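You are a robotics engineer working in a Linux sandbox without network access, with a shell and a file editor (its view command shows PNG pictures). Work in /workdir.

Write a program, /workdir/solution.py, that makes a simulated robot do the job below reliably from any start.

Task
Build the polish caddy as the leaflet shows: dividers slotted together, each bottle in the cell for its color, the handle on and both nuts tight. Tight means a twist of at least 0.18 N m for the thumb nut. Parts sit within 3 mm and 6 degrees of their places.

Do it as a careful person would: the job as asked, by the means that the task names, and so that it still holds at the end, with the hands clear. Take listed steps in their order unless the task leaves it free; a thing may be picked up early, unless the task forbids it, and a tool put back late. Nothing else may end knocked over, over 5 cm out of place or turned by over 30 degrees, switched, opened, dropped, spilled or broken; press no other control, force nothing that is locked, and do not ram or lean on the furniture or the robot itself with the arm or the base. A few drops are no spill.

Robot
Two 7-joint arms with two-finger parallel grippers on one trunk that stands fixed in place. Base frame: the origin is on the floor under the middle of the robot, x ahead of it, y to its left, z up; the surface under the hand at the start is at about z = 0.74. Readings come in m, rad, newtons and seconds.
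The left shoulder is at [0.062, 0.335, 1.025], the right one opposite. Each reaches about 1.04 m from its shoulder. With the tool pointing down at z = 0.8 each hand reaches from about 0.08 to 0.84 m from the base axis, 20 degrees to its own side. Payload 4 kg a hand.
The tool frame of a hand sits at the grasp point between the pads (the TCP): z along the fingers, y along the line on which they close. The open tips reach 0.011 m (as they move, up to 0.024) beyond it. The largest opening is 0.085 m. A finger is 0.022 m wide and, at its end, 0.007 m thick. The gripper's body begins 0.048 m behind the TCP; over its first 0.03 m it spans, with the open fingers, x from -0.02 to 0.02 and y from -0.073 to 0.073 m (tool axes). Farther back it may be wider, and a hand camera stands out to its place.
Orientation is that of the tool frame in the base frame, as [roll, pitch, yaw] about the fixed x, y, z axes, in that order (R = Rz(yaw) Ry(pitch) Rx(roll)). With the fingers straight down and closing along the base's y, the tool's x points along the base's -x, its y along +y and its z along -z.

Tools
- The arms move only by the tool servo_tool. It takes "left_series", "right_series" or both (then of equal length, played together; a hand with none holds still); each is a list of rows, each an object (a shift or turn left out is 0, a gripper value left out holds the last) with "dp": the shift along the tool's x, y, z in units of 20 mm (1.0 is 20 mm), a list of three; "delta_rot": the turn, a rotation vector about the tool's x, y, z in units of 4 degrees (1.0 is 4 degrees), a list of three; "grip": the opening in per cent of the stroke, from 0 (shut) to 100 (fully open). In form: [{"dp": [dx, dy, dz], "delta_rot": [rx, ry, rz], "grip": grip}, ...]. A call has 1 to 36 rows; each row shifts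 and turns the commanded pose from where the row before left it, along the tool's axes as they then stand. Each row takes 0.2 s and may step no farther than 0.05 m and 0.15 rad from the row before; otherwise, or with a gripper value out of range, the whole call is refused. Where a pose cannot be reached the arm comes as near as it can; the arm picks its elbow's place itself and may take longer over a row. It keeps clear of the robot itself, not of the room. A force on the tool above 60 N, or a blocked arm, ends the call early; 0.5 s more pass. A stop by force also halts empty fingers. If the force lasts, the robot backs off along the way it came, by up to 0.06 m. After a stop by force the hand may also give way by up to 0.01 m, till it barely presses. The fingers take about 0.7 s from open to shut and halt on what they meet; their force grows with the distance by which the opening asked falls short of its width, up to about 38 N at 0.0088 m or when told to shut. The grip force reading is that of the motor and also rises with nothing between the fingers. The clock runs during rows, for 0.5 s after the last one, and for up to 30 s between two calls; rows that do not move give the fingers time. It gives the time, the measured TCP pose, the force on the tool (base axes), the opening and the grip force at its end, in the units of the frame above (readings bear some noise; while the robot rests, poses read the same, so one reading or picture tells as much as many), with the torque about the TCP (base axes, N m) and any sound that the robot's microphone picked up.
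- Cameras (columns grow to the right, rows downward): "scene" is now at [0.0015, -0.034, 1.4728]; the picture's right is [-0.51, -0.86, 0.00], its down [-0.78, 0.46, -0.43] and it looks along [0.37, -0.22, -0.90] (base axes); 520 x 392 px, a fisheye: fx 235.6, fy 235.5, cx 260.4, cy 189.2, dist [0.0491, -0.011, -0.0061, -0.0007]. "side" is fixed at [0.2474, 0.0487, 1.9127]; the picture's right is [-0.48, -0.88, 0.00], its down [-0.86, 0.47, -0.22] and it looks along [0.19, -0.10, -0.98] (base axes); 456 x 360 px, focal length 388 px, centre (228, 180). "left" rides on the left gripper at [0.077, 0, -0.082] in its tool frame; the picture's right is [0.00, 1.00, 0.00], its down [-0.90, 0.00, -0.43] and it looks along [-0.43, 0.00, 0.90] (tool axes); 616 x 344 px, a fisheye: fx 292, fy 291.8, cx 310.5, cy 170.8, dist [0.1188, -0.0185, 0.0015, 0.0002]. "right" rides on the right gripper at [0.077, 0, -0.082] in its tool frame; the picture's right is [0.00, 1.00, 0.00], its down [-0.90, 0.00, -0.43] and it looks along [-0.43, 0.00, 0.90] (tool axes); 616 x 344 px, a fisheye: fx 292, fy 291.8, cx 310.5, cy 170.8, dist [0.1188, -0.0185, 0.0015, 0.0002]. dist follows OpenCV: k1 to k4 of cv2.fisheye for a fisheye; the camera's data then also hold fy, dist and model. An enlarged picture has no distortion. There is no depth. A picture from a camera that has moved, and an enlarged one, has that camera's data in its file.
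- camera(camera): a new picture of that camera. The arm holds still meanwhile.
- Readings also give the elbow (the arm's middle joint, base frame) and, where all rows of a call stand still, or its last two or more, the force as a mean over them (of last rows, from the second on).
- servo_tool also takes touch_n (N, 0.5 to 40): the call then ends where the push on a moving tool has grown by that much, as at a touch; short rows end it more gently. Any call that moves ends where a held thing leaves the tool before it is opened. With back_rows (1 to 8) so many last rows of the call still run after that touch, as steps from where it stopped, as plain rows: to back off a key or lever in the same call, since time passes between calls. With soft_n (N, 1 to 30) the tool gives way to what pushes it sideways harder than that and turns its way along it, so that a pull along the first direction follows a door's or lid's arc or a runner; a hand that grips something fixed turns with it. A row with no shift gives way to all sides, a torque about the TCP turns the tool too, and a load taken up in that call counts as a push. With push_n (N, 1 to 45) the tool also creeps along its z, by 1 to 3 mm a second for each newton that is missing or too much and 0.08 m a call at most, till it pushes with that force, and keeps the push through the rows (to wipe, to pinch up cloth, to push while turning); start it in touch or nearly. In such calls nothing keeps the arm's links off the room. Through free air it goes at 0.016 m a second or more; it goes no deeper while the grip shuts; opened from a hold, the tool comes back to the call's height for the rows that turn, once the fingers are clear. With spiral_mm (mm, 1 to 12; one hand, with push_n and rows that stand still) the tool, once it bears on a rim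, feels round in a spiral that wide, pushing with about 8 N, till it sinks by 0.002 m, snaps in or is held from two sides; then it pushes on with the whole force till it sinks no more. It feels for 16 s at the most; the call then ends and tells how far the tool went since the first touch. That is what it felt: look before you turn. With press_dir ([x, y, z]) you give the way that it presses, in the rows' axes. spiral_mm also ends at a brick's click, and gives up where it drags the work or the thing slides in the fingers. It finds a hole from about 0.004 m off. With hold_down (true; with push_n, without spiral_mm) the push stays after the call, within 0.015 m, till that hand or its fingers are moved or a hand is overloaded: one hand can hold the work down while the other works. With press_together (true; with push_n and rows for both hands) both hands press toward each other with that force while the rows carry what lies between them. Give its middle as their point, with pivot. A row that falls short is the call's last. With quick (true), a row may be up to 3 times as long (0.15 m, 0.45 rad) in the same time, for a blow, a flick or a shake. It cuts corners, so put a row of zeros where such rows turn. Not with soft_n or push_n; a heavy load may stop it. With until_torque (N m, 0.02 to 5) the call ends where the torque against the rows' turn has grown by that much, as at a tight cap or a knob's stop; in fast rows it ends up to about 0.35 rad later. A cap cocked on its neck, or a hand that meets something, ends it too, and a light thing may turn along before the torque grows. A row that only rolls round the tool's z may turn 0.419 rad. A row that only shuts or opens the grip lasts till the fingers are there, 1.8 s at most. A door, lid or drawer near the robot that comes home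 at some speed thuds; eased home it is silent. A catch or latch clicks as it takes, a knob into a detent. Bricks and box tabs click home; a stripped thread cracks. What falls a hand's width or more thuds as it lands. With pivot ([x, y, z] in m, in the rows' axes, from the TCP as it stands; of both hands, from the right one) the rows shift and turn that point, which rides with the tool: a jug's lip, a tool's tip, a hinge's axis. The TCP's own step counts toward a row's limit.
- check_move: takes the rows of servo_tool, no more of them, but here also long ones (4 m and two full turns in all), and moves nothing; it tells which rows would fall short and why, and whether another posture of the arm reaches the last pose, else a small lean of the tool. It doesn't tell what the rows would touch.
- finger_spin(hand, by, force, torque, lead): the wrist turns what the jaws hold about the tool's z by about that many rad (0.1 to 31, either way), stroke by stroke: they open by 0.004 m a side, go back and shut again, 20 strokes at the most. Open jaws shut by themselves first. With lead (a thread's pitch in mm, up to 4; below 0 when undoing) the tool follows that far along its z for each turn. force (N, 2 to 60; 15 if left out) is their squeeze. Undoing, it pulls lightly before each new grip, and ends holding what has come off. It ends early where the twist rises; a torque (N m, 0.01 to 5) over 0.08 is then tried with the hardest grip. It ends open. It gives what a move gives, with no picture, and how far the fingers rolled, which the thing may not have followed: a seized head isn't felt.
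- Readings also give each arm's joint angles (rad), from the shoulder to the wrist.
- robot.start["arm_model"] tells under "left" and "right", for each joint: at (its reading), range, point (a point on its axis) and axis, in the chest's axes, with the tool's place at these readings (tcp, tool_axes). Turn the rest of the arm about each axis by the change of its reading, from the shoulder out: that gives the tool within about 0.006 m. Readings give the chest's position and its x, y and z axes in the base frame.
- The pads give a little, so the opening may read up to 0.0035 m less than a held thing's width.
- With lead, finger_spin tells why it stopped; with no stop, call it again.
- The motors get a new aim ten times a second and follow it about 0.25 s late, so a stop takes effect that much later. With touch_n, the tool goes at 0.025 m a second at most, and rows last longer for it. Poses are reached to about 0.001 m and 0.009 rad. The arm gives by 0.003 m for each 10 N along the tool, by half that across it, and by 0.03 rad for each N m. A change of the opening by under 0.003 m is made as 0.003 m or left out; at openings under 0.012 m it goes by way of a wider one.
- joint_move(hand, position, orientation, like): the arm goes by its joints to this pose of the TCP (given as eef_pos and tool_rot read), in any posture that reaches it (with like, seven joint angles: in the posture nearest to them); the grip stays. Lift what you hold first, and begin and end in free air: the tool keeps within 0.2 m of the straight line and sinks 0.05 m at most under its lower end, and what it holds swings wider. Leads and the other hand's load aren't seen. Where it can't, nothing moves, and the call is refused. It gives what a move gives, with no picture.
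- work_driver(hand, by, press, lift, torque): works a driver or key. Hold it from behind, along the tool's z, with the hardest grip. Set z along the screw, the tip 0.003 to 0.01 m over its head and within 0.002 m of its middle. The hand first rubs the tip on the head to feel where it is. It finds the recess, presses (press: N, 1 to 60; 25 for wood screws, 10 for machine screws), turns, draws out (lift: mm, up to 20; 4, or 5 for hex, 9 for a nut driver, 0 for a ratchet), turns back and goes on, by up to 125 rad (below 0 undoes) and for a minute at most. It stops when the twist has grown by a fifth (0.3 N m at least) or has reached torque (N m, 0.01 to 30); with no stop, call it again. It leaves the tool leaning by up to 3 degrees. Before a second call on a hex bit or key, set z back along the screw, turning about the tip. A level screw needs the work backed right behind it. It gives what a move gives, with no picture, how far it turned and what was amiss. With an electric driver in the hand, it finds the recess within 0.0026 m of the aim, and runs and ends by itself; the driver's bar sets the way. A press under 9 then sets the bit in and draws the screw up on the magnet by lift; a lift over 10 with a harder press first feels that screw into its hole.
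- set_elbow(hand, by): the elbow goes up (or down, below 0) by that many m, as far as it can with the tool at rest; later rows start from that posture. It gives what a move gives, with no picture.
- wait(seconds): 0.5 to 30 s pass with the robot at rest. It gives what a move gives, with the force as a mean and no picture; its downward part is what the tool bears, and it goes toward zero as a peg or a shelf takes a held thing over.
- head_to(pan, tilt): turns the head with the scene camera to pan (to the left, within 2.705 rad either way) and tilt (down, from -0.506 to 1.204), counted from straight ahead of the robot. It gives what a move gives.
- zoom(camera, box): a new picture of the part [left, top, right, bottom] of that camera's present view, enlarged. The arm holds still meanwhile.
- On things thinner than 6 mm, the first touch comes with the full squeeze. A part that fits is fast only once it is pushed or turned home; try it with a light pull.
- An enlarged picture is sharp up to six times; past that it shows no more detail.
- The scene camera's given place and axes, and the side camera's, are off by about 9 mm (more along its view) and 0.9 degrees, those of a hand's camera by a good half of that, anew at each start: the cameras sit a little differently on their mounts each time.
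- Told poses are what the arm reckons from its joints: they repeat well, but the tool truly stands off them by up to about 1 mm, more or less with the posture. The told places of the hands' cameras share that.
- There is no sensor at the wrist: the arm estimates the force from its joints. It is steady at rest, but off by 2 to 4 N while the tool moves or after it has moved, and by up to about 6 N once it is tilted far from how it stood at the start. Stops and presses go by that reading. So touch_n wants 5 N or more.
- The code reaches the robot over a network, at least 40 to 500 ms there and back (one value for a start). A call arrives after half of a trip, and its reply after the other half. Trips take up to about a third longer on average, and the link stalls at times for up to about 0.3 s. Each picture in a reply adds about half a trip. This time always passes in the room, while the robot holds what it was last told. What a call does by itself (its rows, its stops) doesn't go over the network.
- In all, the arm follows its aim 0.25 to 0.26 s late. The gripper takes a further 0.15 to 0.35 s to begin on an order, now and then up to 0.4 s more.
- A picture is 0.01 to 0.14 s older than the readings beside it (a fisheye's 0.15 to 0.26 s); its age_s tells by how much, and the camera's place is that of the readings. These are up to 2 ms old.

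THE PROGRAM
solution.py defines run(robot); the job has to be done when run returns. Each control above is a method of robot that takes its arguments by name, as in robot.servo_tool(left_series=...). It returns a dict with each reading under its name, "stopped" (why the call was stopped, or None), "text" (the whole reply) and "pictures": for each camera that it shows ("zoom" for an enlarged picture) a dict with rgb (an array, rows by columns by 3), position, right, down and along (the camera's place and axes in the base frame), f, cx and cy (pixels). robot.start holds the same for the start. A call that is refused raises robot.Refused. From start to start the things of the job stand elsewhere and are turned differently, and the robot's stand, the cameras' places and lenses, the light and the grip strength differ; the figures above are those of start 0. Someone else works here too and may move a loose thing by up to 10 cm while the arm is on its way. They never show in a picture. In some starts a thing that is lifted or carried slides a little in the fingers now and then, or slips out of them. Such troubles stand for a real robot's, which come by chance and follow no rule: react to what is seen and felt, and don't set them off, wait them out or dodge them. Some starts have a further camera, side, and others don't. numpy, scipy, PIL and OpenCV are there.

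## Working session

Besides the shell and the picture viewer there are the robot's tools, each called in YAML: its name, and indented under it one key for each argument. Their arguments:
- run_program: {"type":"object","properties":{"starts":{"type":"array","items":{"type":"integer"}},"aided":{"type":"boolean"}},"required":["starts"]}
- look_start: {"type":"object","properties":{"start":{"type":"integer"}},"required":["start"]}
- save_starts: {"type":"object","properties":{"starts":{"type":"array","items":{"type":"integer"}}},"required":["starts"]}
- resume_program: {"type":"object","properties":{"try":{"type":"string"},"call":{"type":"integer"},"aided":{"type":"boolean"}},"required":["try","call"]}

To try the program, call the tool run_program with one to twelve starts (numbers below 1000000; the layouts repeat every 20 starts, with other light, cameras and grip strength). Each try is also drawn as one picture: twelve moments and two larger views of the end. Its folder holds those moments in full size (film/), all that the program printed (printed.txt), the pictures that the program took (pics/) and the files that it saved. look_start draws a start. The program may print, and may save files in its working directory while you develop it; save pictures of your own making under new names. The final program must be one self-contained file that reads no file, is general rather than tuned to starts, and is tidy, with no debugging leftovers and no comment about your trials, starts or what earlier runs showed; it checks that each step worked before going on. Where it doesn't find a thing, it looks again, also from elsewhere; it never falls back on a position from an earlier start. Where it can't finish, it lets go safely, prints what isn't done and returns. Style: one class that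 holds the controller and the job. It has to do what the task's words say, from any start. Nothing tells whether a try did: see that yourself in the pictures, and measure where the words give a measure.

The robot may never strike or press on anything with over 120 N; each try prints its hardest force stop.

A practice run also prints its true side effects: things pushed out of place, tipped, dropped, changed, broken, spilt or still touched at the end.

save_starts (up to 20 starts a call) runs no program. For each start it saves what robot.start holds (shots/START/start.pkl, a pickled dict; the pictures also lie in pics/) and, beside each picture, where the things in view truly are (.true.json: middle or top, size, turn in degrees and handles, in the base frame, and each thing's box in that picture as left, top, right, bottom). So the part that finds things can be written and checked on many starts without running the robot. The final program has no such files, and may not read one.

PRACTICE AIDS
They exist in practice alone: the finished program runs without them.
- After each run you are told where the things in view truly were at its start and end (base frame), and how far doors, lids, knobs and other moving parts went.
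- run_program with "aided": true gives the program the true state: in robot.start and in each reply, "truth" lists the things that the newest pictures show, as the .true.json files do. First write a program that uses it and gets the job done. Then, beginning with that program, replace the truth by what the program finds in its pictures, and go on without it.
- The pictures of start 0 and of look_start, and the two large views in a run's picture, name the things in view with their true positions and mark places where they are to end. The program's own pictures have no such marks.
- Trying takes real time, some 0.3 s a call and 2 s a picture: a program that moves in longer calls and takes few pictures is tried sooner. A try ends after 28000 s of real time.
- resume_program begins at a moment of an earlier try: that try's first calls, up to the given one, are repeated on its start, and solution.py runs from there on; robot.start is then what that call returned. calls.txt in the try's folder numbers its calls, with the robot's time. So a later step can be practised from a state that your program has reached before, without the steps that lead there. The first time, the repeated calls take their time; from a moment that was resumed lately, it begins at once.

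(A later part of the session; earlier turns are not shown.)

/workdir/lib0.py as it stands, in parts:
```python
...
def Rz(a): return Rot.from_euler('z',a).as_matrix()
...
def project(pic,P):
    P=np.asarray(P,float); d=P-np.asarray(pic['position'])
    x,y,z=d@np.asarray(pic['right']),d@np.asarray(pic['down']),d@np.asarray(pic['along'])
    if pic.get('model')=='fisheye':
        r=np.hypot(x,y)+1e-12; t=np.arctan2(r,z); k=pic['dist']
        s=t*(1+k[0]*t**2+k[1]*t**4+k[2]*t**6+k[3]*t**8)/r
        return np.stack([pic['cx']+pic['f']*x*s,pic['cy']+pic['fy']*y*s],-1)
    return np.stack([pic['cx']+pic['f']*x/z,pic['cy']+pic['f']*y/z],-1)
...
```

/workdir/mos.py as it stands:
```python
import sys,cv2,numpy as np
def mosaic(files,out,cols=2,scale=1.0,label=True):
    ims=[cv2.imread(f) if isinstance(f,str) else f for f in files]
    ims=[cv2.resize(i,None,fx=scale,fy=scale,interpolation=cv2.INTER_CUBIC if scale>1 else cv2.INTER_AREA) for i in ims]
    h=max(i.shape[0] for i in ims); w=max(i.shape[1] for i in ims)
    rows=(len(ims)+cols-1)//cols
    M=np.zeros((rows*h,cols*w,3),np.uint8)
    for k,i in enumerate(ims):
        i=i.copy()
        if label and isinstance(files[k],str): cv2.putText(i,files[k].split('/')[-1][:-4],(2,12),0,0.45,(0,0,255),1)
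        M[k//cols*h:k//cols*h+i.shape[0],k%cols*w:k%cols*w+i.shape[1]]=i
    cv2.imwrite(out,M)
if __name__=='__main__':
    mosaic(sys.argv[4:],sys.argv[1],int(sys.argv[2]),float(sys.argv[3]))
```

```bash
cd /workdir; ls runs; ls runs/005_start0 | tr '\n' ' '; cat runs/005_start0/printed.txt
```

```text
002_start0
003_start0
004_start1
005_start0
calls.txt film film.png p000.pkl p000.png p001.pkl p001.png p002.pkl p002.png p003.pkl p003.png p004.pkl p004.png p005.pkl p005.png p006.pkl p006.png p007.pkl p007.png p008.pkl p008.png p009.pkl p009.png p010.pkl p010.png p011.pkl p011.png p012.pkl p012.png p013.pkl p013.png p014.pkl p014.png p015.pkl p015.png p016.pkl p016.png p017.pkl p017.png p018.pkl p018.png p019.pkl p019.png p020.pkl p020.png p021.pkl p021.png p022.pkl p022.png p023.pkl p023.png p024.pkl p024.png p025.pkl p025.png p026.pkl p026.png p027.pkl p027.png p028.pkl p028.png p029.pkl p029.png p030.pkl p030.png p031.pkl p031.png p032.pkl p032.png p033.pkl p033.png p034.pkl p034.png p035.pkl p035.png p036.pkl p036.png p037.pkl p037.png p038.pkl p038.png p039.pkl p039.png p040.pkl p040.png p041.pkl p041.png p042.pkl p042.png p043.pkl p043.png p044.pkl p044.png p045.pkl p045.png p046.pkl p046.png p047.pkl p047.png p048.pkl p048.png p049.pkl p049.png p050.pkl p050.png p051.pkl p051.png p052.pkl p052.png p053.pkl p053.png p054.pkl p054.png pics printed.txt solution.py right move [ 0.3  -0.55  1.05] err mm [1.5 0.8 0.3] rot [0.02 0.   0.02] F [-0.2, 1.3, -0.5] w 0.0853 None 2.5
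left move [ 0.3977 -0.08    0.9582] err mm [0.8 0.  0. ] rot [ 0.03  0.1  -0.11] F [0.3, -0.9, -1.0] w 0.0853 None 4.3
left move [ 0.3216 -0.08    0.9358] err mm [-0.2  0.6  0.4] rot [-0.09 -0.11  0.09] F [0.5, -0.3, -0.5] w 0.0853 None 9.4
left move [ 0.365  -0.0366  0.9358] err mm [-0.1 -0.2  0.1] rot [-0.11  0.09  0.01] F [0.1, -0.5, -0.7] w 0.0853 None 16.0
left move [ 0.4084 -0.08    0.9358] err mm [-38.4  36.6  -0.6] rot [ 1.50e-01 -4.00e-02  7.58e+01] F [-0.4, 0.6, 0.5] w 0.0853 None 21.0
left move [ 0.365  -0.113   0.9182] err mm [-0.5 26.4  6.6] rot [-9.45  0.71 -4.85] F [-0.9, -1.4, 0.4] w 0.0853 None 25.8
left move [0.3987 0.02   0.8382] err mm [ 0.6  0.5 -1.1] rot [-0.08  0.1  -0.05] F [-0.9, -1.0, 0.9] w 0.0853 None 32.3
left move [0.4 0.1 1. ] err mm [0.8 0.4 0.7] rot [-0.09 -0.17 -0.09] F [-0.3, -0.7, -0.5] w 0.0853 None 36.1
left move [ 0.6122 -0.075   1.0532] err mm [-78.4  64.1 -19.3] rot [-0.05 -9.42 -0.19] F [0.4, 0.5, -0.9] w 0.0853 None 39.1
left move [ 0.4222 -0.075   0.9747] err mm [ 0.6  0.9 -0.8] rot [ 0.08 -0.1  -0.05] F [-0.9, -1.3, 1.7] w 0.0853 None 44.6
left move [ 0.5454 -0.0151  1.025 ] err mm [-0.2  0.2 -0. ] rot [-0.2   0.12  0.49] F [-0.5, 0.2, 1.1] w 0.0853 None 51.1
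left move [0.45 0.15 1.  ] err mm [0.2 0.3 0.3] rot [ 0.21 -0.11 -0.09] F [-0.5, -1.5, -0.1] w 0.0853 None 56.8
left move [0.5927 0.22   0.9582] err mm [ 1.  -0.9 -0.2] rot [-0.34  0.21 -0.22] F [-1.3, -0.4, -0.1] w 0.0853 None 59.2
left move [0.4485 0.22   0.9015] err mm [-1.5  0.4 -0.4] rot [ 0.39 -0.21  0.09] F [-1.2, 0.6, -0.3] w 0.0853 None 64.5
left move [0.5564 0.2546 0.9178] err mm [-22.   -6.9  -4. ] rot [-4.08 -3.95 17.38] F [0.3, -0.6, 0.3] w 0.0853 None 70.5
```

```bash
cd /workdir; R=runs/005_start0; python3 mos.py v/a.png 3 1.0 $R/p001.png $R/p002.png $R/p003.png $R/p012.png $R/p014.png $R/p024.png $R/p025.png $R/p026.png $R/p027.png
```

```text
(no output)
```

View /workdir/v/a.png

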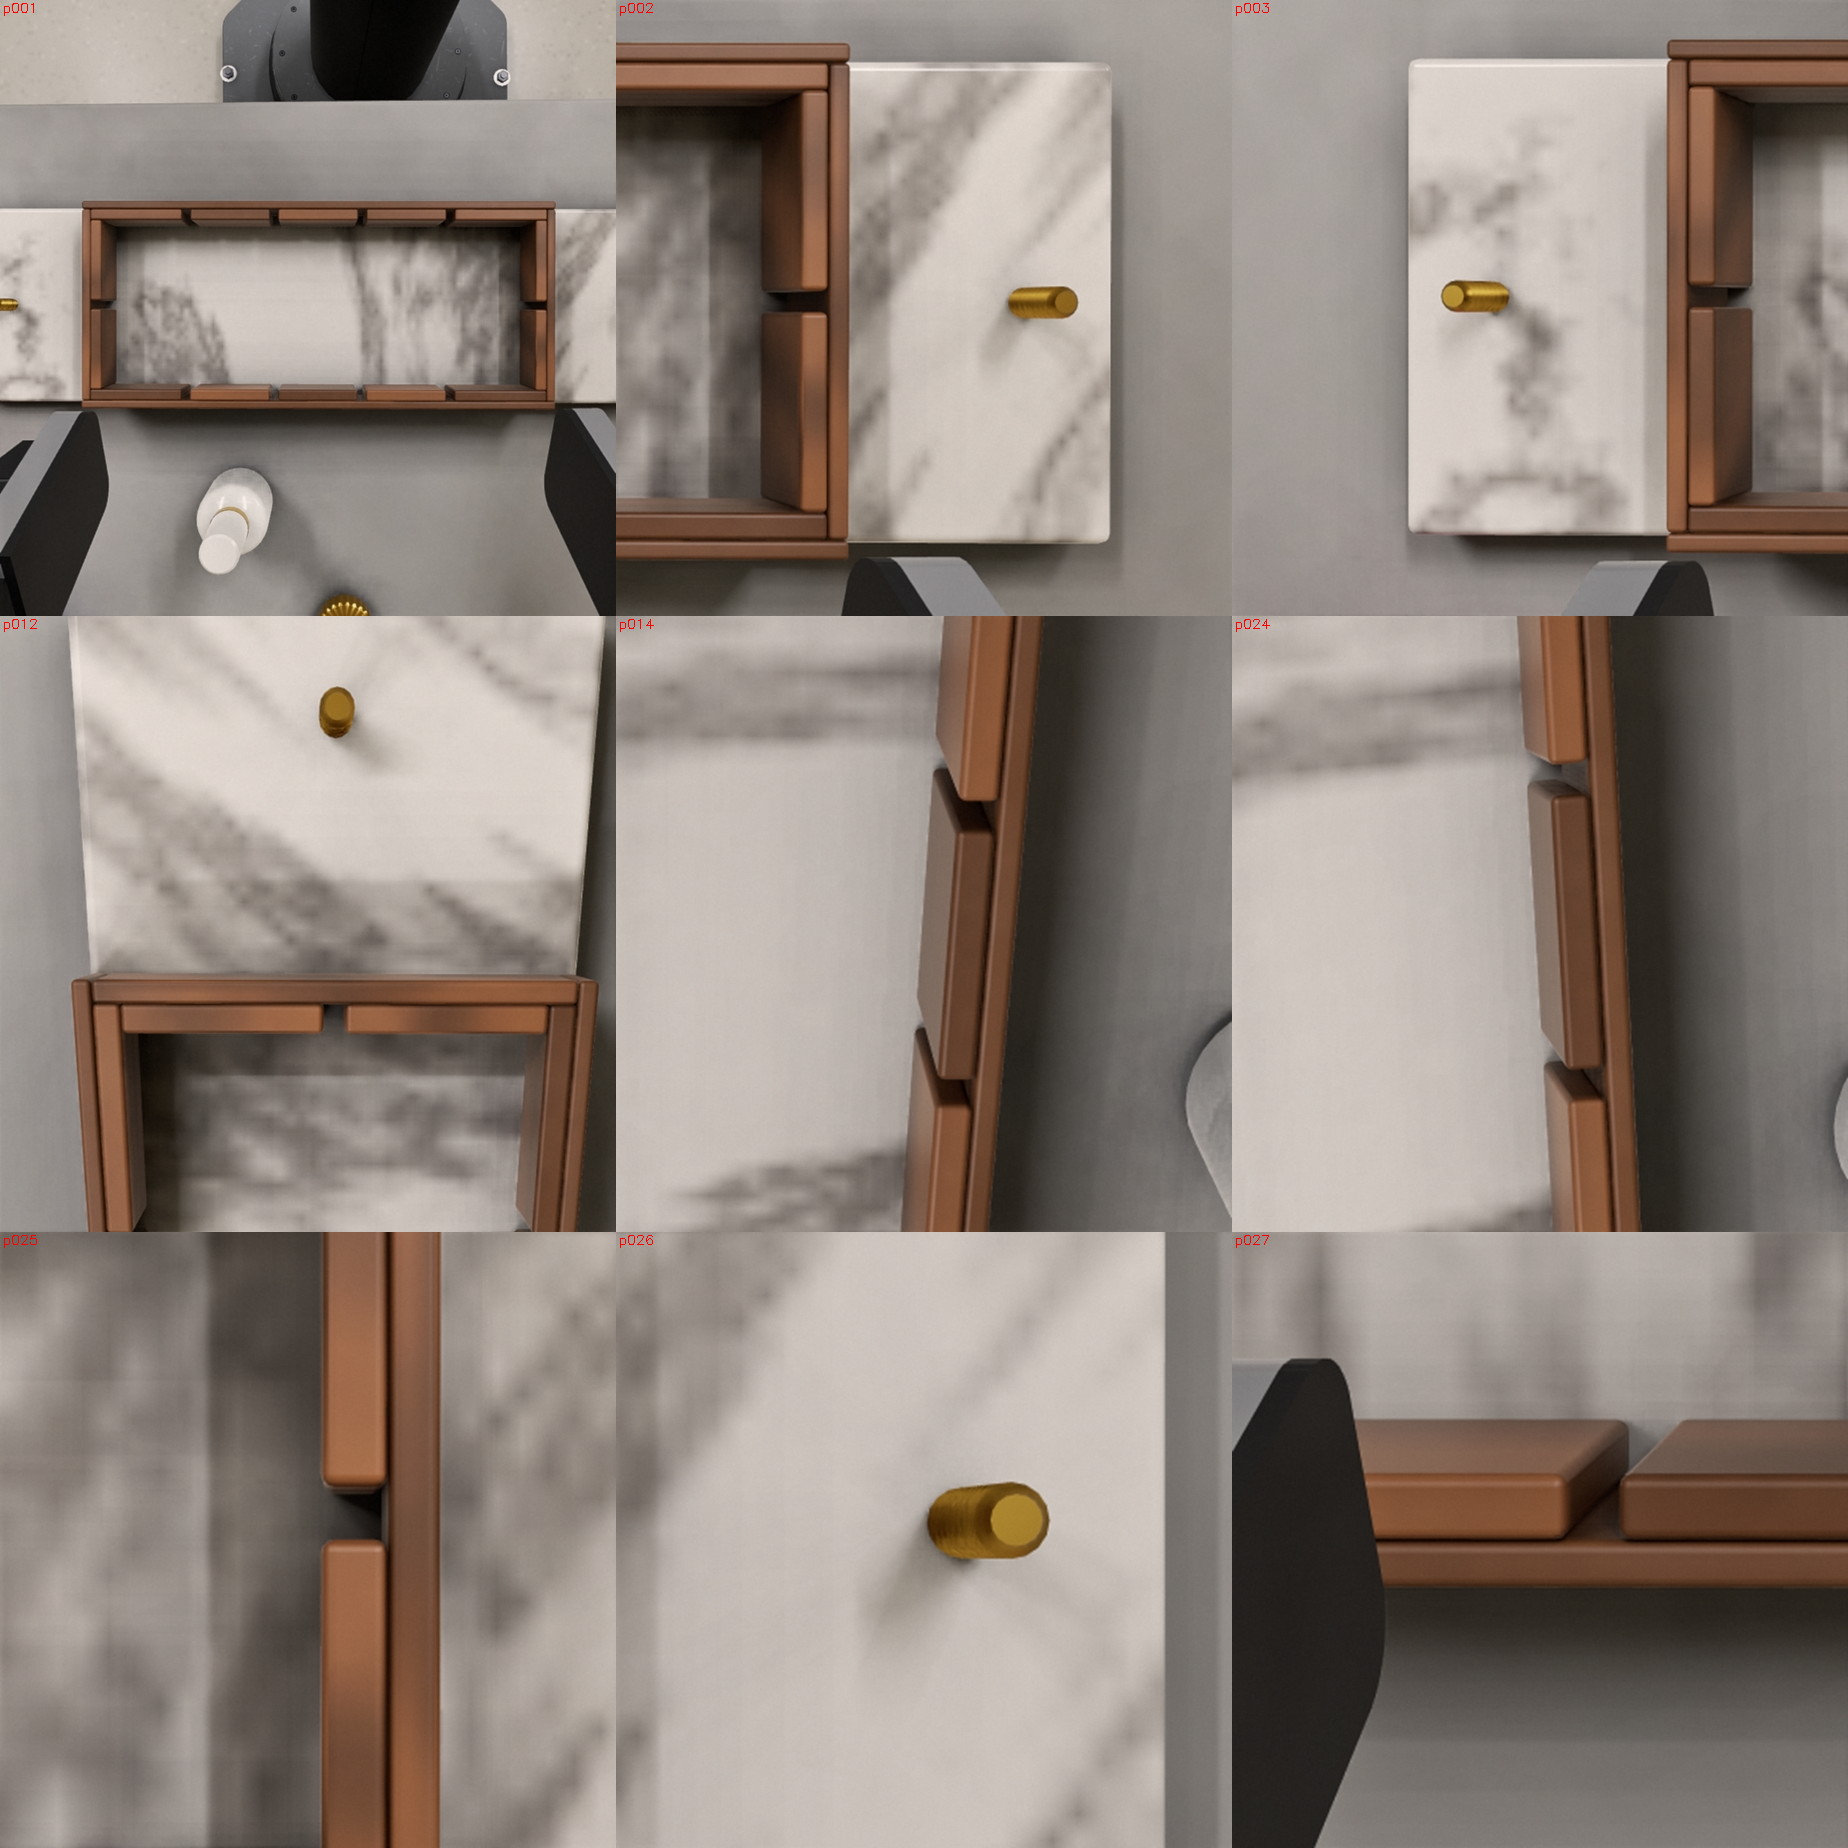

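```bash
cd /workdir; R=runs/005_start0; python3 mos.py v/a.png 3 0.9 $R/p034.png $R/p035.png $R/p037.png $R/p039.png $R/p040.png $R/p044.png $R/p045.png $R/p048.png $R/p050.png
```

```text
(no output)
```

View /workdir/v/a.png

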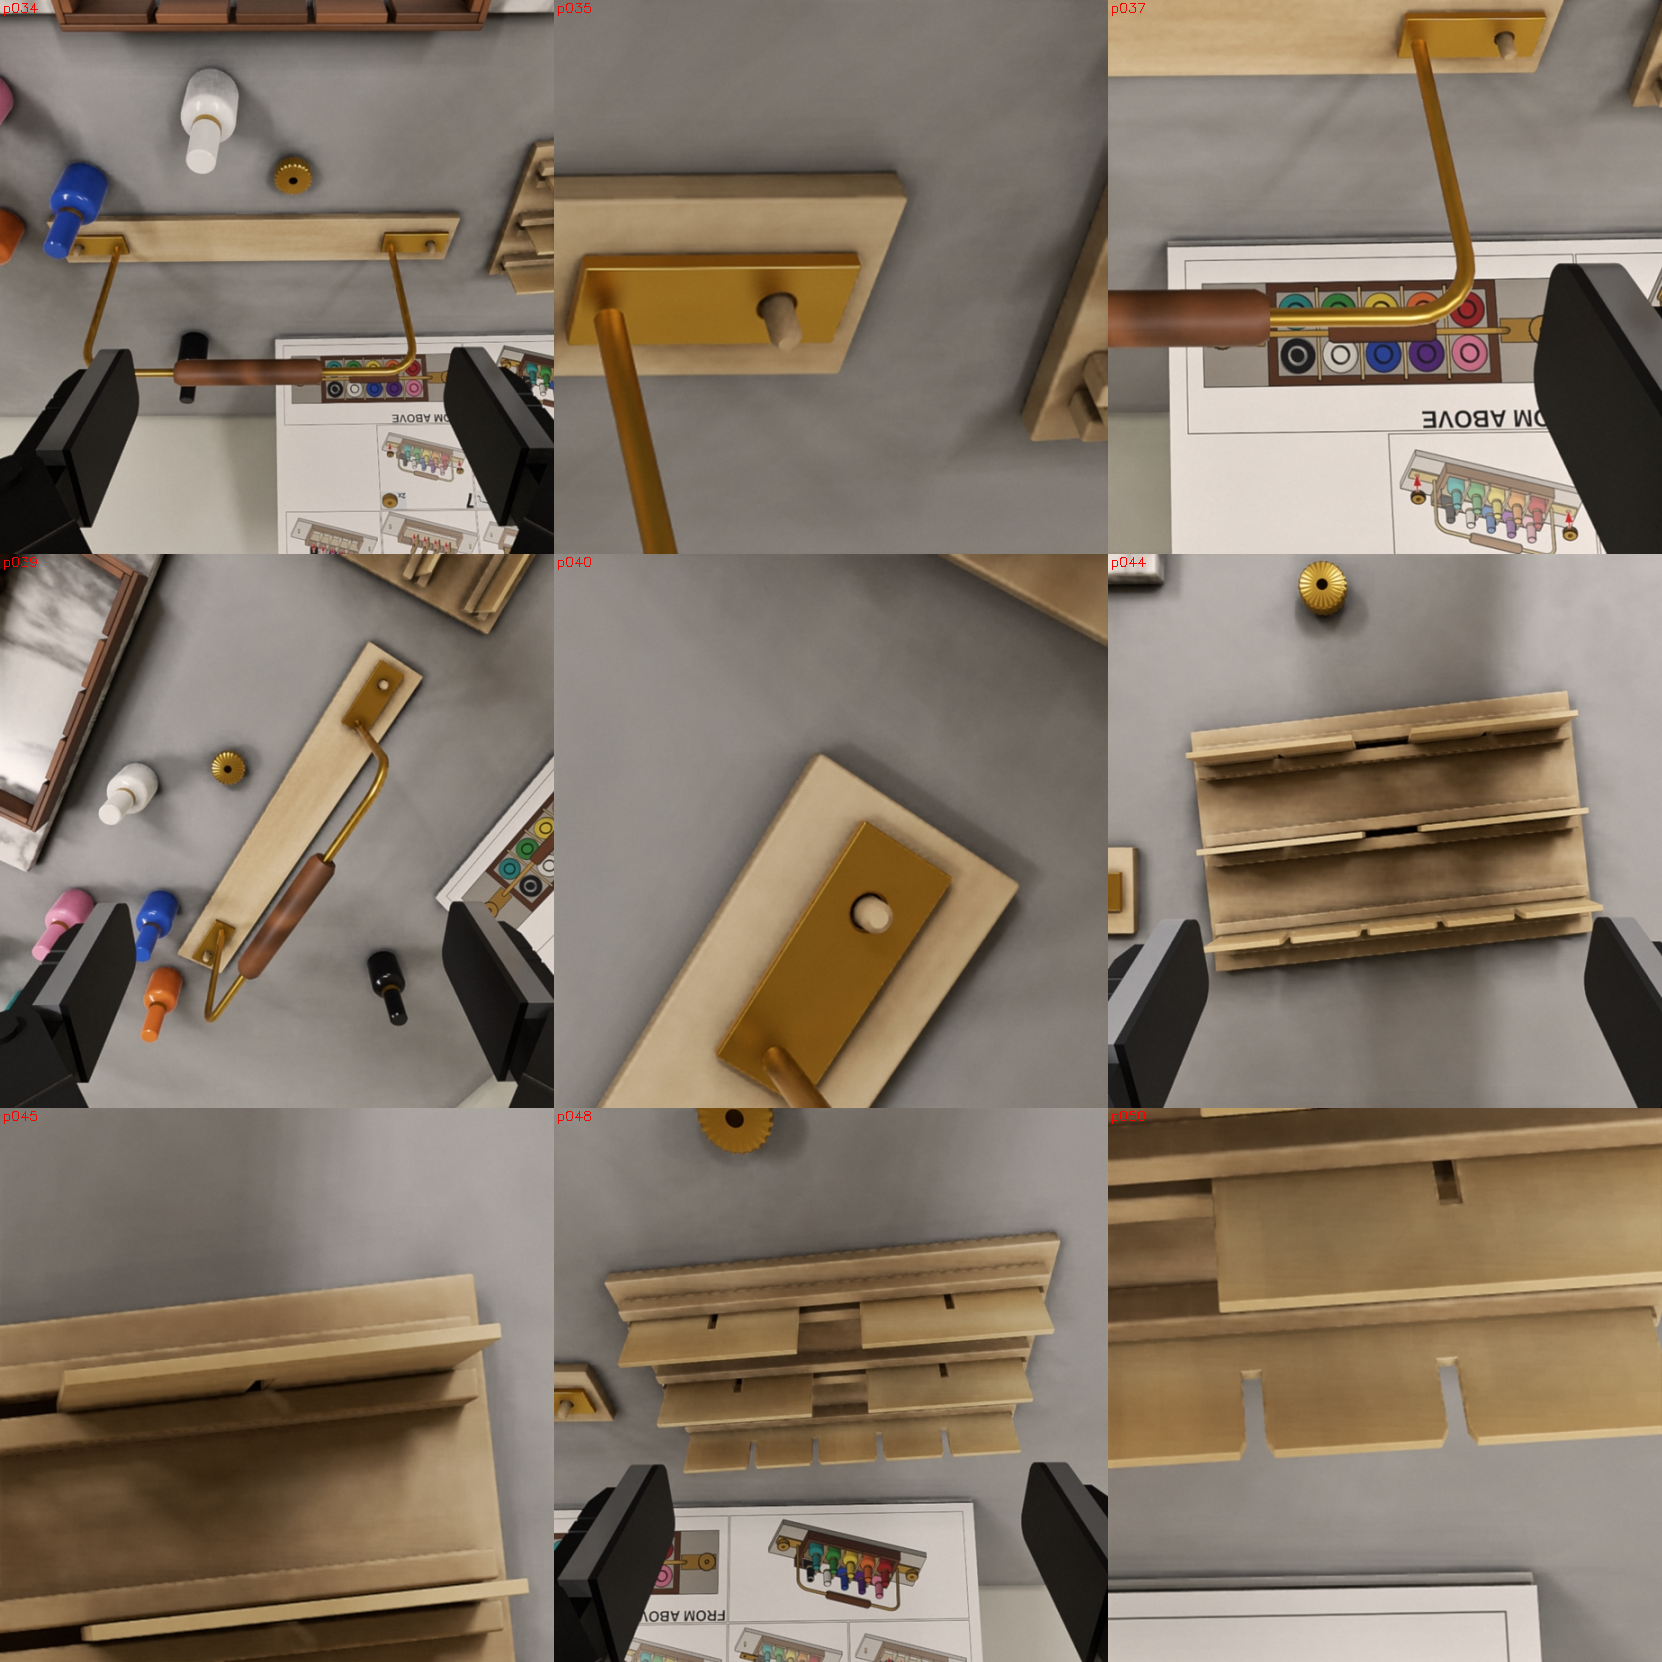

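```bash
cd /workdir; cat > geo.py <<'EOF'
from lib0 import *
import glob
from scipy.ndimage import map_coordinates, gaussian_filter1d
from scipy.optimize import least_squares
from mos import mosaic
def load(run,idx): return [pickle.load(open(f'runs/{run}/p{i:03d}.pkl','rb')) for i in idx]
def corrected(pic,he):
    """he: shift (3) and rotation (3) of the camera in tool axes"""
    R=pic['tcp'][1]; q=dict(pic); D=Rot.from_rotvec(R@he[3:6]).as_matrix()
    q['position']=pic['position']+R@he[:3]
    for k in ('right','down','along'): q[k]=D@pic[k]
    return q
def ortho(pic,c,yaw,w,h,z,res=0.001):
    u,v=np.meshgrid(np.arange(-w/2,w/2,res),np.arange(-h/2,h/2,res))
    ex=np.array([np.cos(yaw),np.sin(yaw)]); ey=np.array([-ex[1],ex[0]])
    P=np.dstack([c[0]+u*ex[0]-v*ey[0],c[1]+u*ex[1]-v*ey[1],np.full_like(u,z)])
    m=project(pic,P).astype(np.float32)
    return cv2.remap(pic['rgb'][:,:,::-1].copy(),m[...,0],m[...,1],cv2.INTER_CUBIC)
def box_edges(boxes,counts):
    """boxes: (n,7) lo,hi,r -> points on fillet axes, tangent, n1, n2, r"""
    out=[]
    for b,cnt in zip(boxes,counts):
        lo,hi,r=b[:3],b[3:6],b[6]
        for a in range(3):
            i,j=(a+1)%3,(a+2)%3; n=cnt[a]
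            for si in(-1,1):
                for sj in(-1,1):
                    e=np.zeros((n,13)); m=min(0.0015,(hi[a]-lo[a])/3)
                    e[:,a]=lo[a]+m+(np.arange(n)+.5)/n*(hi[a]-lo[a]-2*m)
                    e[:,i]=hi[i]-r if si>0 else lo[i]+r; e[:,j]=hi[j]-r if sj>0 else lo[j]+r
                    e[:,3+a]=1; e[:,6+i]=si; e[:,9+j]=sj; e[:,12]=r; out.append(e)
    return np.vstack(out)
def hits(o,D,boxes):
    """distance along rays to the nearest box"""
    with np.errstate(divide='ignore',invalid='ignore'):
        a=(boxes[None,:,:3]-o)/D[:,None]; b=(boxes[None,:,3:6]-o)/D[:,None]
    t0=np.minimum(a,b).max(2); t1=np.maximum(a,b).min(2)
    return np.where((t0<t1)&(t1>0),t0,np.inf).min(1)
def outline(E,o):
    V=E[:,:3]-o; N=np.cross(V,E[:,3:6]); N/=np.linalg.norm(N,axis=1)[:,None]
    N*=np.sign((N*(E[:,6:9]+E[:,9:12])).sum(1))[:,None]
    return E[:,:3]+N*E[:,12:13],N
def chroma(rgb):
    f=rgb.astype(np.float32); return f
def profile_edge(img,uv,n,reach,sign=None,sig=1.0):
    s=np.arange(-reach-3,reach+3.01,0.5)
    X=uv[:,None]+n[:,None]*s[None,:,None]
    prof=map_coordinates(img,[X[...,1],X[...,0]],order=1,mode='nearest')
    g=gaussian_filter1d(prof,sig*2,axis=1,order=1)*2
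    g=np.abs(g) if sign is None else g*sign
    k=g[:,6:-6].argmax(1)+6; i=np.arange(len(k))
    a,b,c=g[i,k-1],g[i,k],g[i,k+1]; den=a-2*b+c
    d=np.where(den<-1e-9,0.5*(a-c)/np.minimum(den,-1e-9),0).clip(-1,1)
    return s[k]+d*0.5,b
EOF
cat > t2.py <<'EOF'
from geo import *
pics=load('005_start0',range(28))
names='x y yaw ztop L W Li Wi zfl r pitch g'.split()
x0=np.r_[0.365,-0.08,np.radians(89),0.778,0.1075,0.0475,0.0985,0.0385,0.752,0.0007,0.04,0.0019, np.zeros(6)]
def model(x):
    zt,L,W,Li,Wi,zf,r,pitch,g=x[3:12]
    B=[]
    for s in(-1,1):
        lo,hi=sorted([s*W,s*(W-0.004)]); B.append([-L,lo,zf-0.002,L,hi,zt,r])
        lo,hi=sorted([s*L,s*(L-0.004)]); B.append([lo,-W+.004,zf-0.002,hi,W-.004,zt,r])
        xs=[-L+.004]+[k*pitch+e*g for k in(-1.5,-.5,.5,1.5) for e in(-1,1)]+[L-.004]
        lo,hi=sorted([s*Wi,s*(W-0.004)])
        for a,b in zip(xs[::2],xs[1::2]): B.append([a,lo,zf-0.002,b,hi,zt,r])
        lo,hi=sorted([s*Li,s*(L-0.004)])
        B.append([lo,g,zf-0.002,hi,Wi,zt,r]); B.append([lo,-Wi,zf-0.002,hi,-g,zt,r])
    return np.array(B)
B0=model(x0); counts=np.maximum(1,((B0[:,3:6]-B0[:,:3])/0.002).astype(int))
def edges(x):
    B=model(x); E=box_edges(B,counts); low=E[:,8]+E[:,11]<0
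    E[low,2]=x[8]; E[low,:2]+=(E[low,6:8]+E[low,9:11])*E[low,12:13]; E[low,12]=0
    return B,E
def W(x,P): return P@Rz(x[2]).T+[x[0],x[1],0]
def red(p):
    f=cv2.GaussianBlur(p['rgb'].astype(np.float32),(0,0),0.6); return f[...,0]-f[...,2]*1.08, f.mean(2)
chan=[red(p) for p in pics]
x=x0.copy()
def assoc(x,reach_mm):
    B,E=edges(x); obs=[]
    for k,p in enumerate(pics):
        if p.get('model'): continue
        q=corrected(p,x[12:]); o=Rz(x[2]).T@(q['position']-[x[0],x[1],0])
        V=E[:,:3]-o; sil=((V*E[:,6:9]).sum(1)<0)!=((V*E[:,9:12]).sum(1)<0)
        P,N=outline(E,o); ok=sil&(P[:,2]>x[8]-1e-5)
        for m in(0.0004,0.0015): ok&=np.isinf(hits(o,P+N*m-o,B))
        uv=project(q,W(x,P)); H,Wd=p['rgb'].shape[:2]; ok&=(uv>8).all(1)&(uv[:,0]<Wd-8)&(uv[:,1]<H-8)
        i=np.nonzero(ok)[0]
        if len(i)==0: continue
        t=project(q,W(x,P[i]+E[i,3:6]*1e-4))-uv[i]; n=np.c_[-t[:,1],t[:,0]]; n/=np.linalg.norm(n,axis=1)[:,None]
        n*=np.sign(((project(q,W(x,P[i]+N[i]*1e-4))-uv[i])*n).sum(1))[:,None]
        mmpx=np.linalg.norm(V[i],axis=1).mean()/p['f']*1e3
        d,g=profile_edge(chan[k][0],uv[i],n,int(reach_mm/mmpx)+1,-1)
        good=g>3
        obs.append((k,i[good],(uv[i]+n*d[:,None])[good],n[good],mmpx))
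    return obs
def res(x,obs):
    B,E=edges(x); out=[]
    for k,i,m,n,mmpx in obs:
        q=corrected(pics[k],x[12:]); o=Rz(x[2]).T@(q['position']-[x[0],x[1],0])
        P,N=outline(E[i],o); out.append(((project(q,W(x,P))-m)*n).sum(1)*mmpx)
    return np.concatenate(out)
for reach,free in ((8,[0,1,2,12,13,14,15,16,17]),(5,[0,1,2,12,13,14,15,16,17]),(3,[0,1,2,4,5,6,7,8,12,13,14,15,16,17]),(1.5,[0,1,2,3,4,5,6,7,8,12,13,14,15,16,17]),(1,list(range(18))),(0.7,list(range(18)))):
    obs=assoc(x,reach)
    def f(v):
        y=x.copy(); y[free]+=v*1e-3; return res(y,obs)
    r=least_squares(f,np.zeros(len(free)),loss='soft_l1',f_scale=reach/8); x[free]+=r.x*1e-3
    print(reach,len(r.fun),np.median(np.abs(r.fun)).round(3),dict(zip(names,np.round(x[:12]*1e3,2).tolist())),np.round(x[12:]*1e3,2))
np.save('he0.npy',x)
for o in obs:
    e=res(x,[o]); print(o[0],len(e),np.median(np.abs(e)).round(3) if len(e) else '',end=' | ')
EOF
python3 t2.py
```

```text
8 4482 0.345 {'x': 364.73, 'y': -80.52, 'yaw': 1567.58, 'ztop': 778.0, 'L': 107.5, 'W': 47.5, 'Li': 98.5, 'Wi': 38.5, 'zfl': 752.0, 'r': 0.7, 'pitch': 40.0, 'g': 1.9} [-0.25 -2.34 -8.06  5.74  5.08  3.36]
5 4494 0.316 {'x': 364.79, 'y': -80.56, 'yaw': 1566.46, 'ztop': 778.0, 'L': 107.5, 'W': 47.5, 'Li': 98.5, 'Wi': 38.5, 'zfl': 752.0, 'r': 0.7, 'pitch': 40.0, 'g': 1.9} [-0.32 -1.89 -8.29  6.61  5.28  4.78]
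3 4413 0.206 {'x': 364.53, 'y': -80.44, 'yaw': 1571.44, 'ztop': 778.0, 'L': 106.64, 'W': 46.82, 'Li': 98.08, 'Wi': 39.07, 'zfl': 755.33, 'r': 0.7, 'pitch': 40.0, 'g': 1.9} [ 0.25 -3.54 -5.44  3.15  0.32 -1.31]
1.5 4450 0.195 {'x': 364.65, 'y': -80.39, 'yaw': 1568.33, 'ztop': 779.02, 'L': 106.94, 'W': 46.92, 'Li': 98.46, 'Wi': 39.14, 'zfl': 755.01, 'r': 0.7, 'pitch': 40.0, 'g': 1.9} [ 0.8  -3.16 -7.09  2.88  0.16  1.86]
1 4298 0.121 {'x': 364.73, 'y': -80.46, 'yaw': 1566.48, 'ztop': 778.93, 'L': 107.25, 'W': 47.08, 'Li': 98.62, 'Wi': 38.79, 'zfl': 755.33, 'r': 0.87, 'pitch': 40.13, 'g': 2.24} [ 0.55 -2.54 -7.89  4.19  1.97  4.28]
0.7 4248 0.1 {'x': 364.76, 'y': -80.48, 'yaw': 1563.57, 'ztop': 778.91, 'L': 107.48, 'W': 47.2, 'Li': 98.72, 'Wi': 38.67, 'zfl': 755.66, 'r': 1.09, 'pitch': 40.13, 'g': 2.19} [ 0.23 -2.16 -8.56  4.31  3.92  7.29]
1 523 0.081 | 2 107 0.055 | 3 92 0.131 | 4 107 0.122 | 6 373 0.077 | 7 96 0.09 | 8 88 0.103 | 9 49 0.021 | 11 569 0.101 | 12 212 0.209 | 13 106 0.075 | 14 97 0.038 | 16 547 0.089 | 17 161 0.13 | 18 96 0.123 | 19 101 0.049 | 21 534 0.166 | 22 109 0.029 | 23 99 0.121 | 24 103 0.13 | 25 34 0.042 | 27 45 0.121 | 
```

```bash
cd /workdir; cat > t3.py <<'EOF'
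exec(open('t2.py').read().split('x=x0.copy()')[0])
grp=[min(k//5,5) for k in range(28)]
x=np.load('he0.npy'); x[3]=0.778; x[10]=0.04; x[2]=np.radians(89.4); x[8]=0.7545; x[9]=0.0008
x=np.r_[x[:12],np.tile(x[12:],6)]
HE=lambda x,k:x[12+6*grp[k]:18+6*grp[k]]
src=open('t2.py').read().split('x=x0.copy()')[1].split('for reach,free')[0].replace('x[12:]','HE(x,k)')
exec(src)
cams=list(range(12,48))
for reach,free in ((3,cams),(1.5,cams+[4,5,6,7,8]),(1,cams+[4,5,6,7,8,9,11]),(0.6,cams+[4,5,6,7,8,9,11]),(0.5,cams+[4,5,6,7,8,9,11])):
    obs=assoc(x,reach)
    def f(v):
        y=x.copy(); y[free]+=v*1e-3; return np.r_[res(y,obs),v[:36]*0.01]
    r=least_squares(f,np.zeros(len(free)),loss='soft_l1',f_scale=reach/10); x[free]+=r.x*1e-3
    print(reach,len(r.fun),np.median(np.abs(r.fun)).round(3),dict(zip(names,np.round(x[:12]*1e3,2).tolist())))
print(np.round(x[12:].reshape(6,6)*1e3,2))
np.save('he0b.npy',x)
ims=[]
for o in obs:
    e=res(x,[o]); print(o[0],len(e),np.median(np.abs(e)).round(3) if len(e) else '',end=' | ')
    if o[0] in (2,12,21,27):
        im=pics[o[0]]['rgb'][:,:,::-1].copy()
        for m,n,ee in zip(o[2],o[3],e):
            cv2.circle(im,tuple(np.round(m).astype(int)),1,(0,255,0),-1); cv2.line(im,tuple(np.round(m).astype(int)),tuple(np.round(m+n*ee*100).astype(int)),(255,0,0),1)
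        ims.append(im)
mosaic(ims,'v/a.png',2,1.0)
EOF
python3 t3.py
```

```text
3 4618 0.109 {'x': 364.76, 'y': -80.48, 'yaw': 1560.32, 'ztop': 778.0, 'L': 107.48, 'W': 47.2, 'Li': 98.72, 'Wi': 38.67, 'zfl': 754.5, 'r': 0.8, 'pitch': 40.0, 'g': 2.19}
1.5 4435 0.105 {'x': 364.76, 'y': -80.48, 'yaw': 1560.32, 'ztop': 778.0, 'L': 106.94, 'W': 46.98, 'Li': 98.29, 'Wi': 39.07, 'zfl': 755.41, 'r': 0.8, 'pitch': 40.0, 'g': 2.19}
1 4554 0.109 {'x': 364.76, 'y': -80.48, 'yaw': 1560.32, 'ztop': 778.0, 'L': 106.73, 'W': 46.85, 'Li': 98.32, 'Wi': 39.61, 'zfl': 755.43, 'r': -0.17, 'pitch': 40.0, 'g': 2.28}
0.6 4450 0.107 {'x': 364.76, 'y': -80.48, 'yaw': 1560.32, 'ztop': 778.0, 'L': 106.66, 'W': 46.83, 'Li': 98.3, 'Wi': 39.89, 'zfl': 756.08, 'r': -0.58, 'pitch': 40.0, 'g': 2.34}
0.5 4373 0.097 {'x': 364.76, 'y': -80.48, 'yaw': 1560.32, 'ztop': 778.0, 'L': 106.68, 'W': 46.83, 'Li': 98.25, 'Wi': 39.83, 'zfl': 756.97, 'r': -0.59, 'pitch': 40.0, 'g': 2.35}
[[ 18.71  -1.87   3.47   3.15 -68.8   10.81]
 [  7.08  -2.53  -4.08   2.01 -22.81  10.03]
 [ -1.06 -21.57  -5.76 -73.11   7.12  10.38]
 [ -0.97  -2.52  -7.23   1.81   5.69   9.8 ]
 [ -2.57 -23.58  -6.49 -76.87  12.11 -11.8 ]
 [  3.9    1.45  -1.9   29.99 -31.76   9.97]]
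1 619 0.079 | 2 113 0.085 | 3 103 0.203 | 4 99 0.12 | 6 368 0.062 | 7 95 0.124 | 8 87 0.167 | 9 48 0.031 | 11 526 0.079 | 12 210 0.215 | 13 77 0.108 | 14 53 0.022 | 16 551 0.08 | 17 159 0.111 | 18 97 0.112 | 19 95 0.07 | 21 625 0.125 | 22 126 0.265 | 23 101 0.123 | 24 98 0.093 | 25 61 0.135 | 27 26 0.223 | 
```

View /workdir/v/a.png

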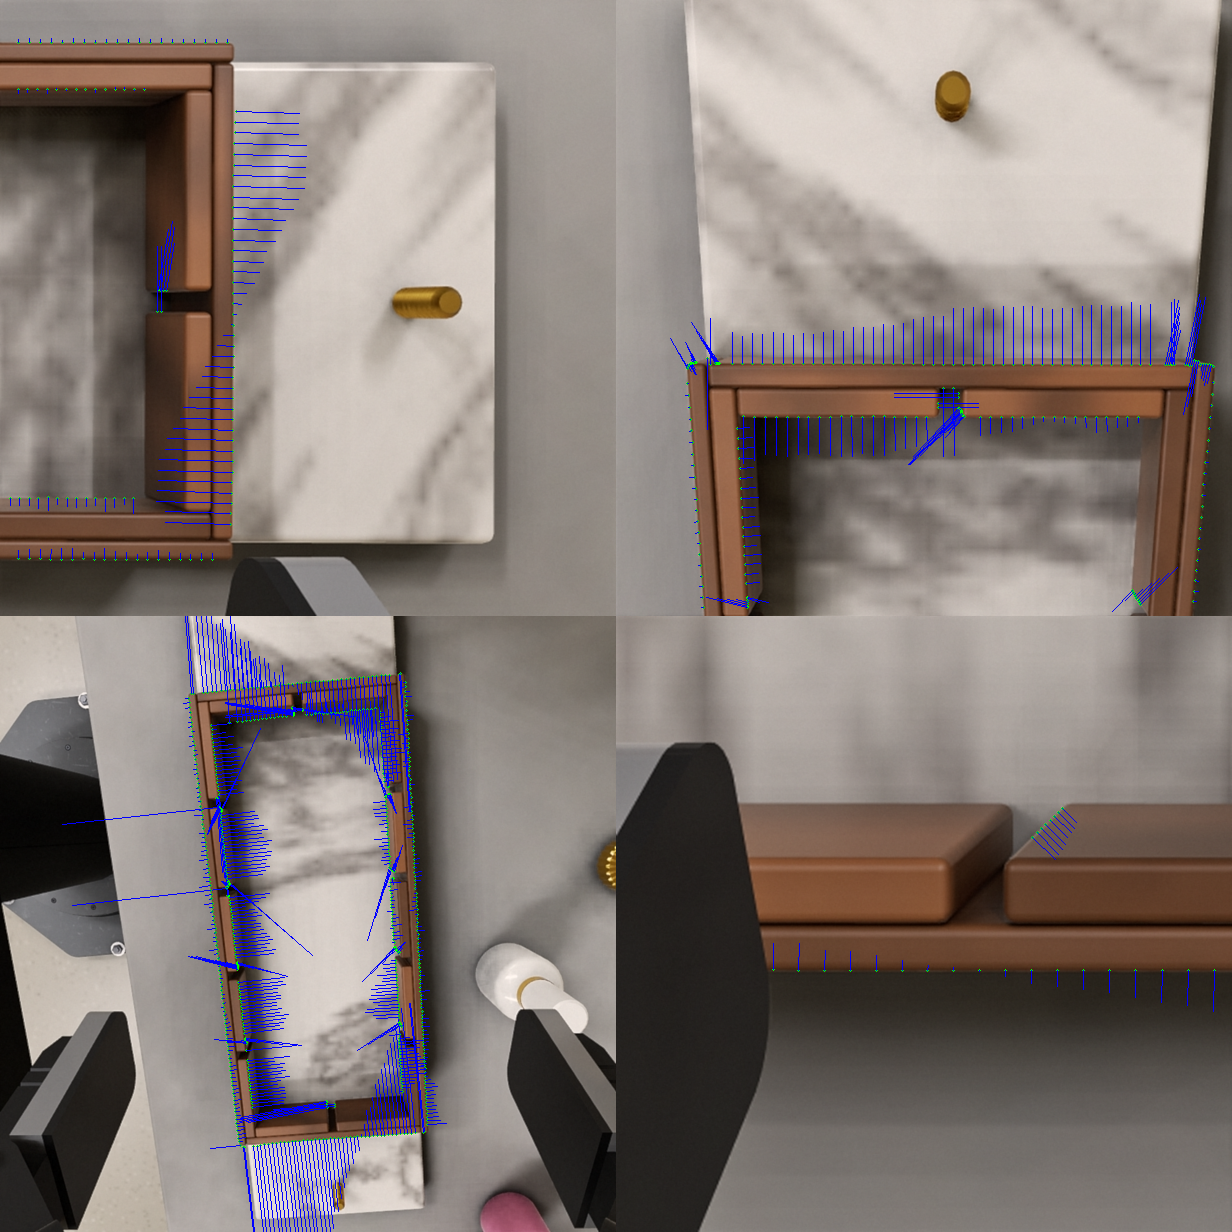

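```bash
cd /workdir; sed -i 's/zf-0.002/zf/g' t2.py; sed -i 's/v\[:36\]\*0.01/v[:36]*0.05/' t3.py; python3 t3.py; python3 -c "
from geo import *
p=load('005_start0',[25,2,27])
np.set_printoptions(linewidth=250)
print(p[0]['f'],p[1]['f'],p[2]['f'])
print(p[0]['rgb'][100:110,315:332].mean(0).round().astype(int).T)
print(p[0]['rgb'][100:110,432:448].mean(0).round().astype(int).T)
print(p[1]['rgb'][200:210,138:154].mean(0).round().astype(int).T)
print(p[1]['rgb'][200:210,226:242].mean(0).round().astype(int).T)
print(p[1]['rgb'][36:52,100:110].mean(1).round().astype(int).T)
print(p[1]['rgb'][550:566,100:110].mean(1).round().astype(int).T)
"
```

```text
3 5355 0.117 {'x': 364.76, 'y': -80.48, 'yaw': 1560.32, 'ztop': 778.0, 'L': 107.48, 'W': 47.2, 'Li': 98.72, 'Wi': 38.67, 'zfl': 754.5, 'r': 0.8, 'pitch': 40.0, 'g': 2.19}
1.5 5164 0.096 {'x': 364.76, 'y': -80.48, 'yaw': 1560.32, 'ztop': 778.0, 'L': 106.98, 'W': 46.98, 'Li': 98.35, 'Wi': 38.94, 'zfl': 754.75, 'r': 0.8, 'pitch': 40.0, 'g': 2.19}
1 5184 0.101 {'x': 364.76, 'y': -80.48, 'yaw': 1560.32, 'ztop': 778.0, 'L': 106.91, 'W': 46.93, 'Li': 98.45, 'Wi': 39.12, 'zfl': 754.86, 'r': 0.15, 'pitch': 40.0, 'g': 2.32}
0.6 5227 0.092 {'x': 364.76, 'y': -80.48, 'yaw': 1560.32, 'ztop': 778.0, 'L': 107.03, 'W': 46.98, 'Li': 98.5, 'Wi': 39.09, 'zfl': 754.86, 'r': 0.31, 'pitch': 40.0, 'g': 2.25}
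0.5 5160 0.077 {'x': 364.76, 'y': -80.48, 'yaw': 1560.32, 'ztop': 778.0, 'L': 107.14, 'W': 47.03, 'Li': 98.48, 'Wi': 38.89, 'zfl': 754.92, 'r': 0.58, 'pitch': 40.0, 'g': 2.22}
[[  2.7   -1.94  -5.57   3.21  -7.75  10.69]
 [  1.88  -2.27  -6.58   2.74  -2.88  10.59]
 [ -0.37  -5.66  -7.48 -10.63   5.18  10.54]
 [  0.06  -1.3   -6.97   6.72   3.15   9.83]
 [ -1.33  -4.8   -7.88  -7.48   8.29   7.47]
 [  1.33  -0.67  -4.73  12.8  -12.78  12.08]]
1 653 0.077 | 2 133 0.074 | 3 124 0.086 | 4 105 0.116 | 6 635 0.057 | 7 145 0.06 | 8 138 0.061 | 9 87 0.069 | 11 641 0.082 | 12 204 0.148 | 13 136 0.123 | 14 97 0.049 | 16 596 0.076 | 17 157 0.171 | 18 127 0.045 | 19 94 0.246 | 21 578 0.059 | 22 112 0.102 | 23 134 0.124 | 24 105 0.123 | 25 76 0.062 | 27 47 0.061 | 2297.9 1614.5 2297.9
[[ 68  68  68  68  71  78  90  98  93  87  91  97 105 126 147 155 158]
 [ 61  61  61  61  63  67  74  74  63  54  56  61  66  82  98 104 106]
 [ 56  56  56  56  57  60  63  59  46  34  35  38  42  55  70  75  77]]
[[123 121 122 124 122 114 106 114 134 155 165 163 158 157 156 156]
 [ 87  83  82  82  78  71  66  79 108 137 154 154 150 148 148 148]
 [ 69  64  60  58  53  46  43  59  92 125 145 146 142 142 141 141]]
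[[67 68 68 67 64 61 61 57 53 56 59 60 61 62 62 63]
 [59 59 60 59 55 52 51 44 35 35 37 38 38 39 40 40]
 [52 53 53 52 48 46 44 35 26 24 26 26 25 26 26 26]]
[[134 132 130 127 122 111 111 149 179 178 174 171 169 167 166 164]
 [ 94  93  92  89  85  75  79 125 163 166 164 161 159 157 156 154]
 [ 73  73  72  70  66  56  61 110 152 157 155 153 150 148 147 145]]
[[151 151 150 148 152 157 150 122 116 141 152 143 138 139 139 140]
 [144 144 144 142 145 147 130  91  78 102 116 108 104 105 105 105]
 [142 142 142 140 143 142 119  73  57  83  99  92  88  88  88  89]]
[[118 116 117 117 114 109  98  84  69  61  55  47  45  48  49  49]
 [ 81  80  80  80  78  73  63  53  43  43  44  40  40  42  43  43]
 [ 60  58  59  59  57  52  42  34  27  30  34  32  32  34  35  35]]
```

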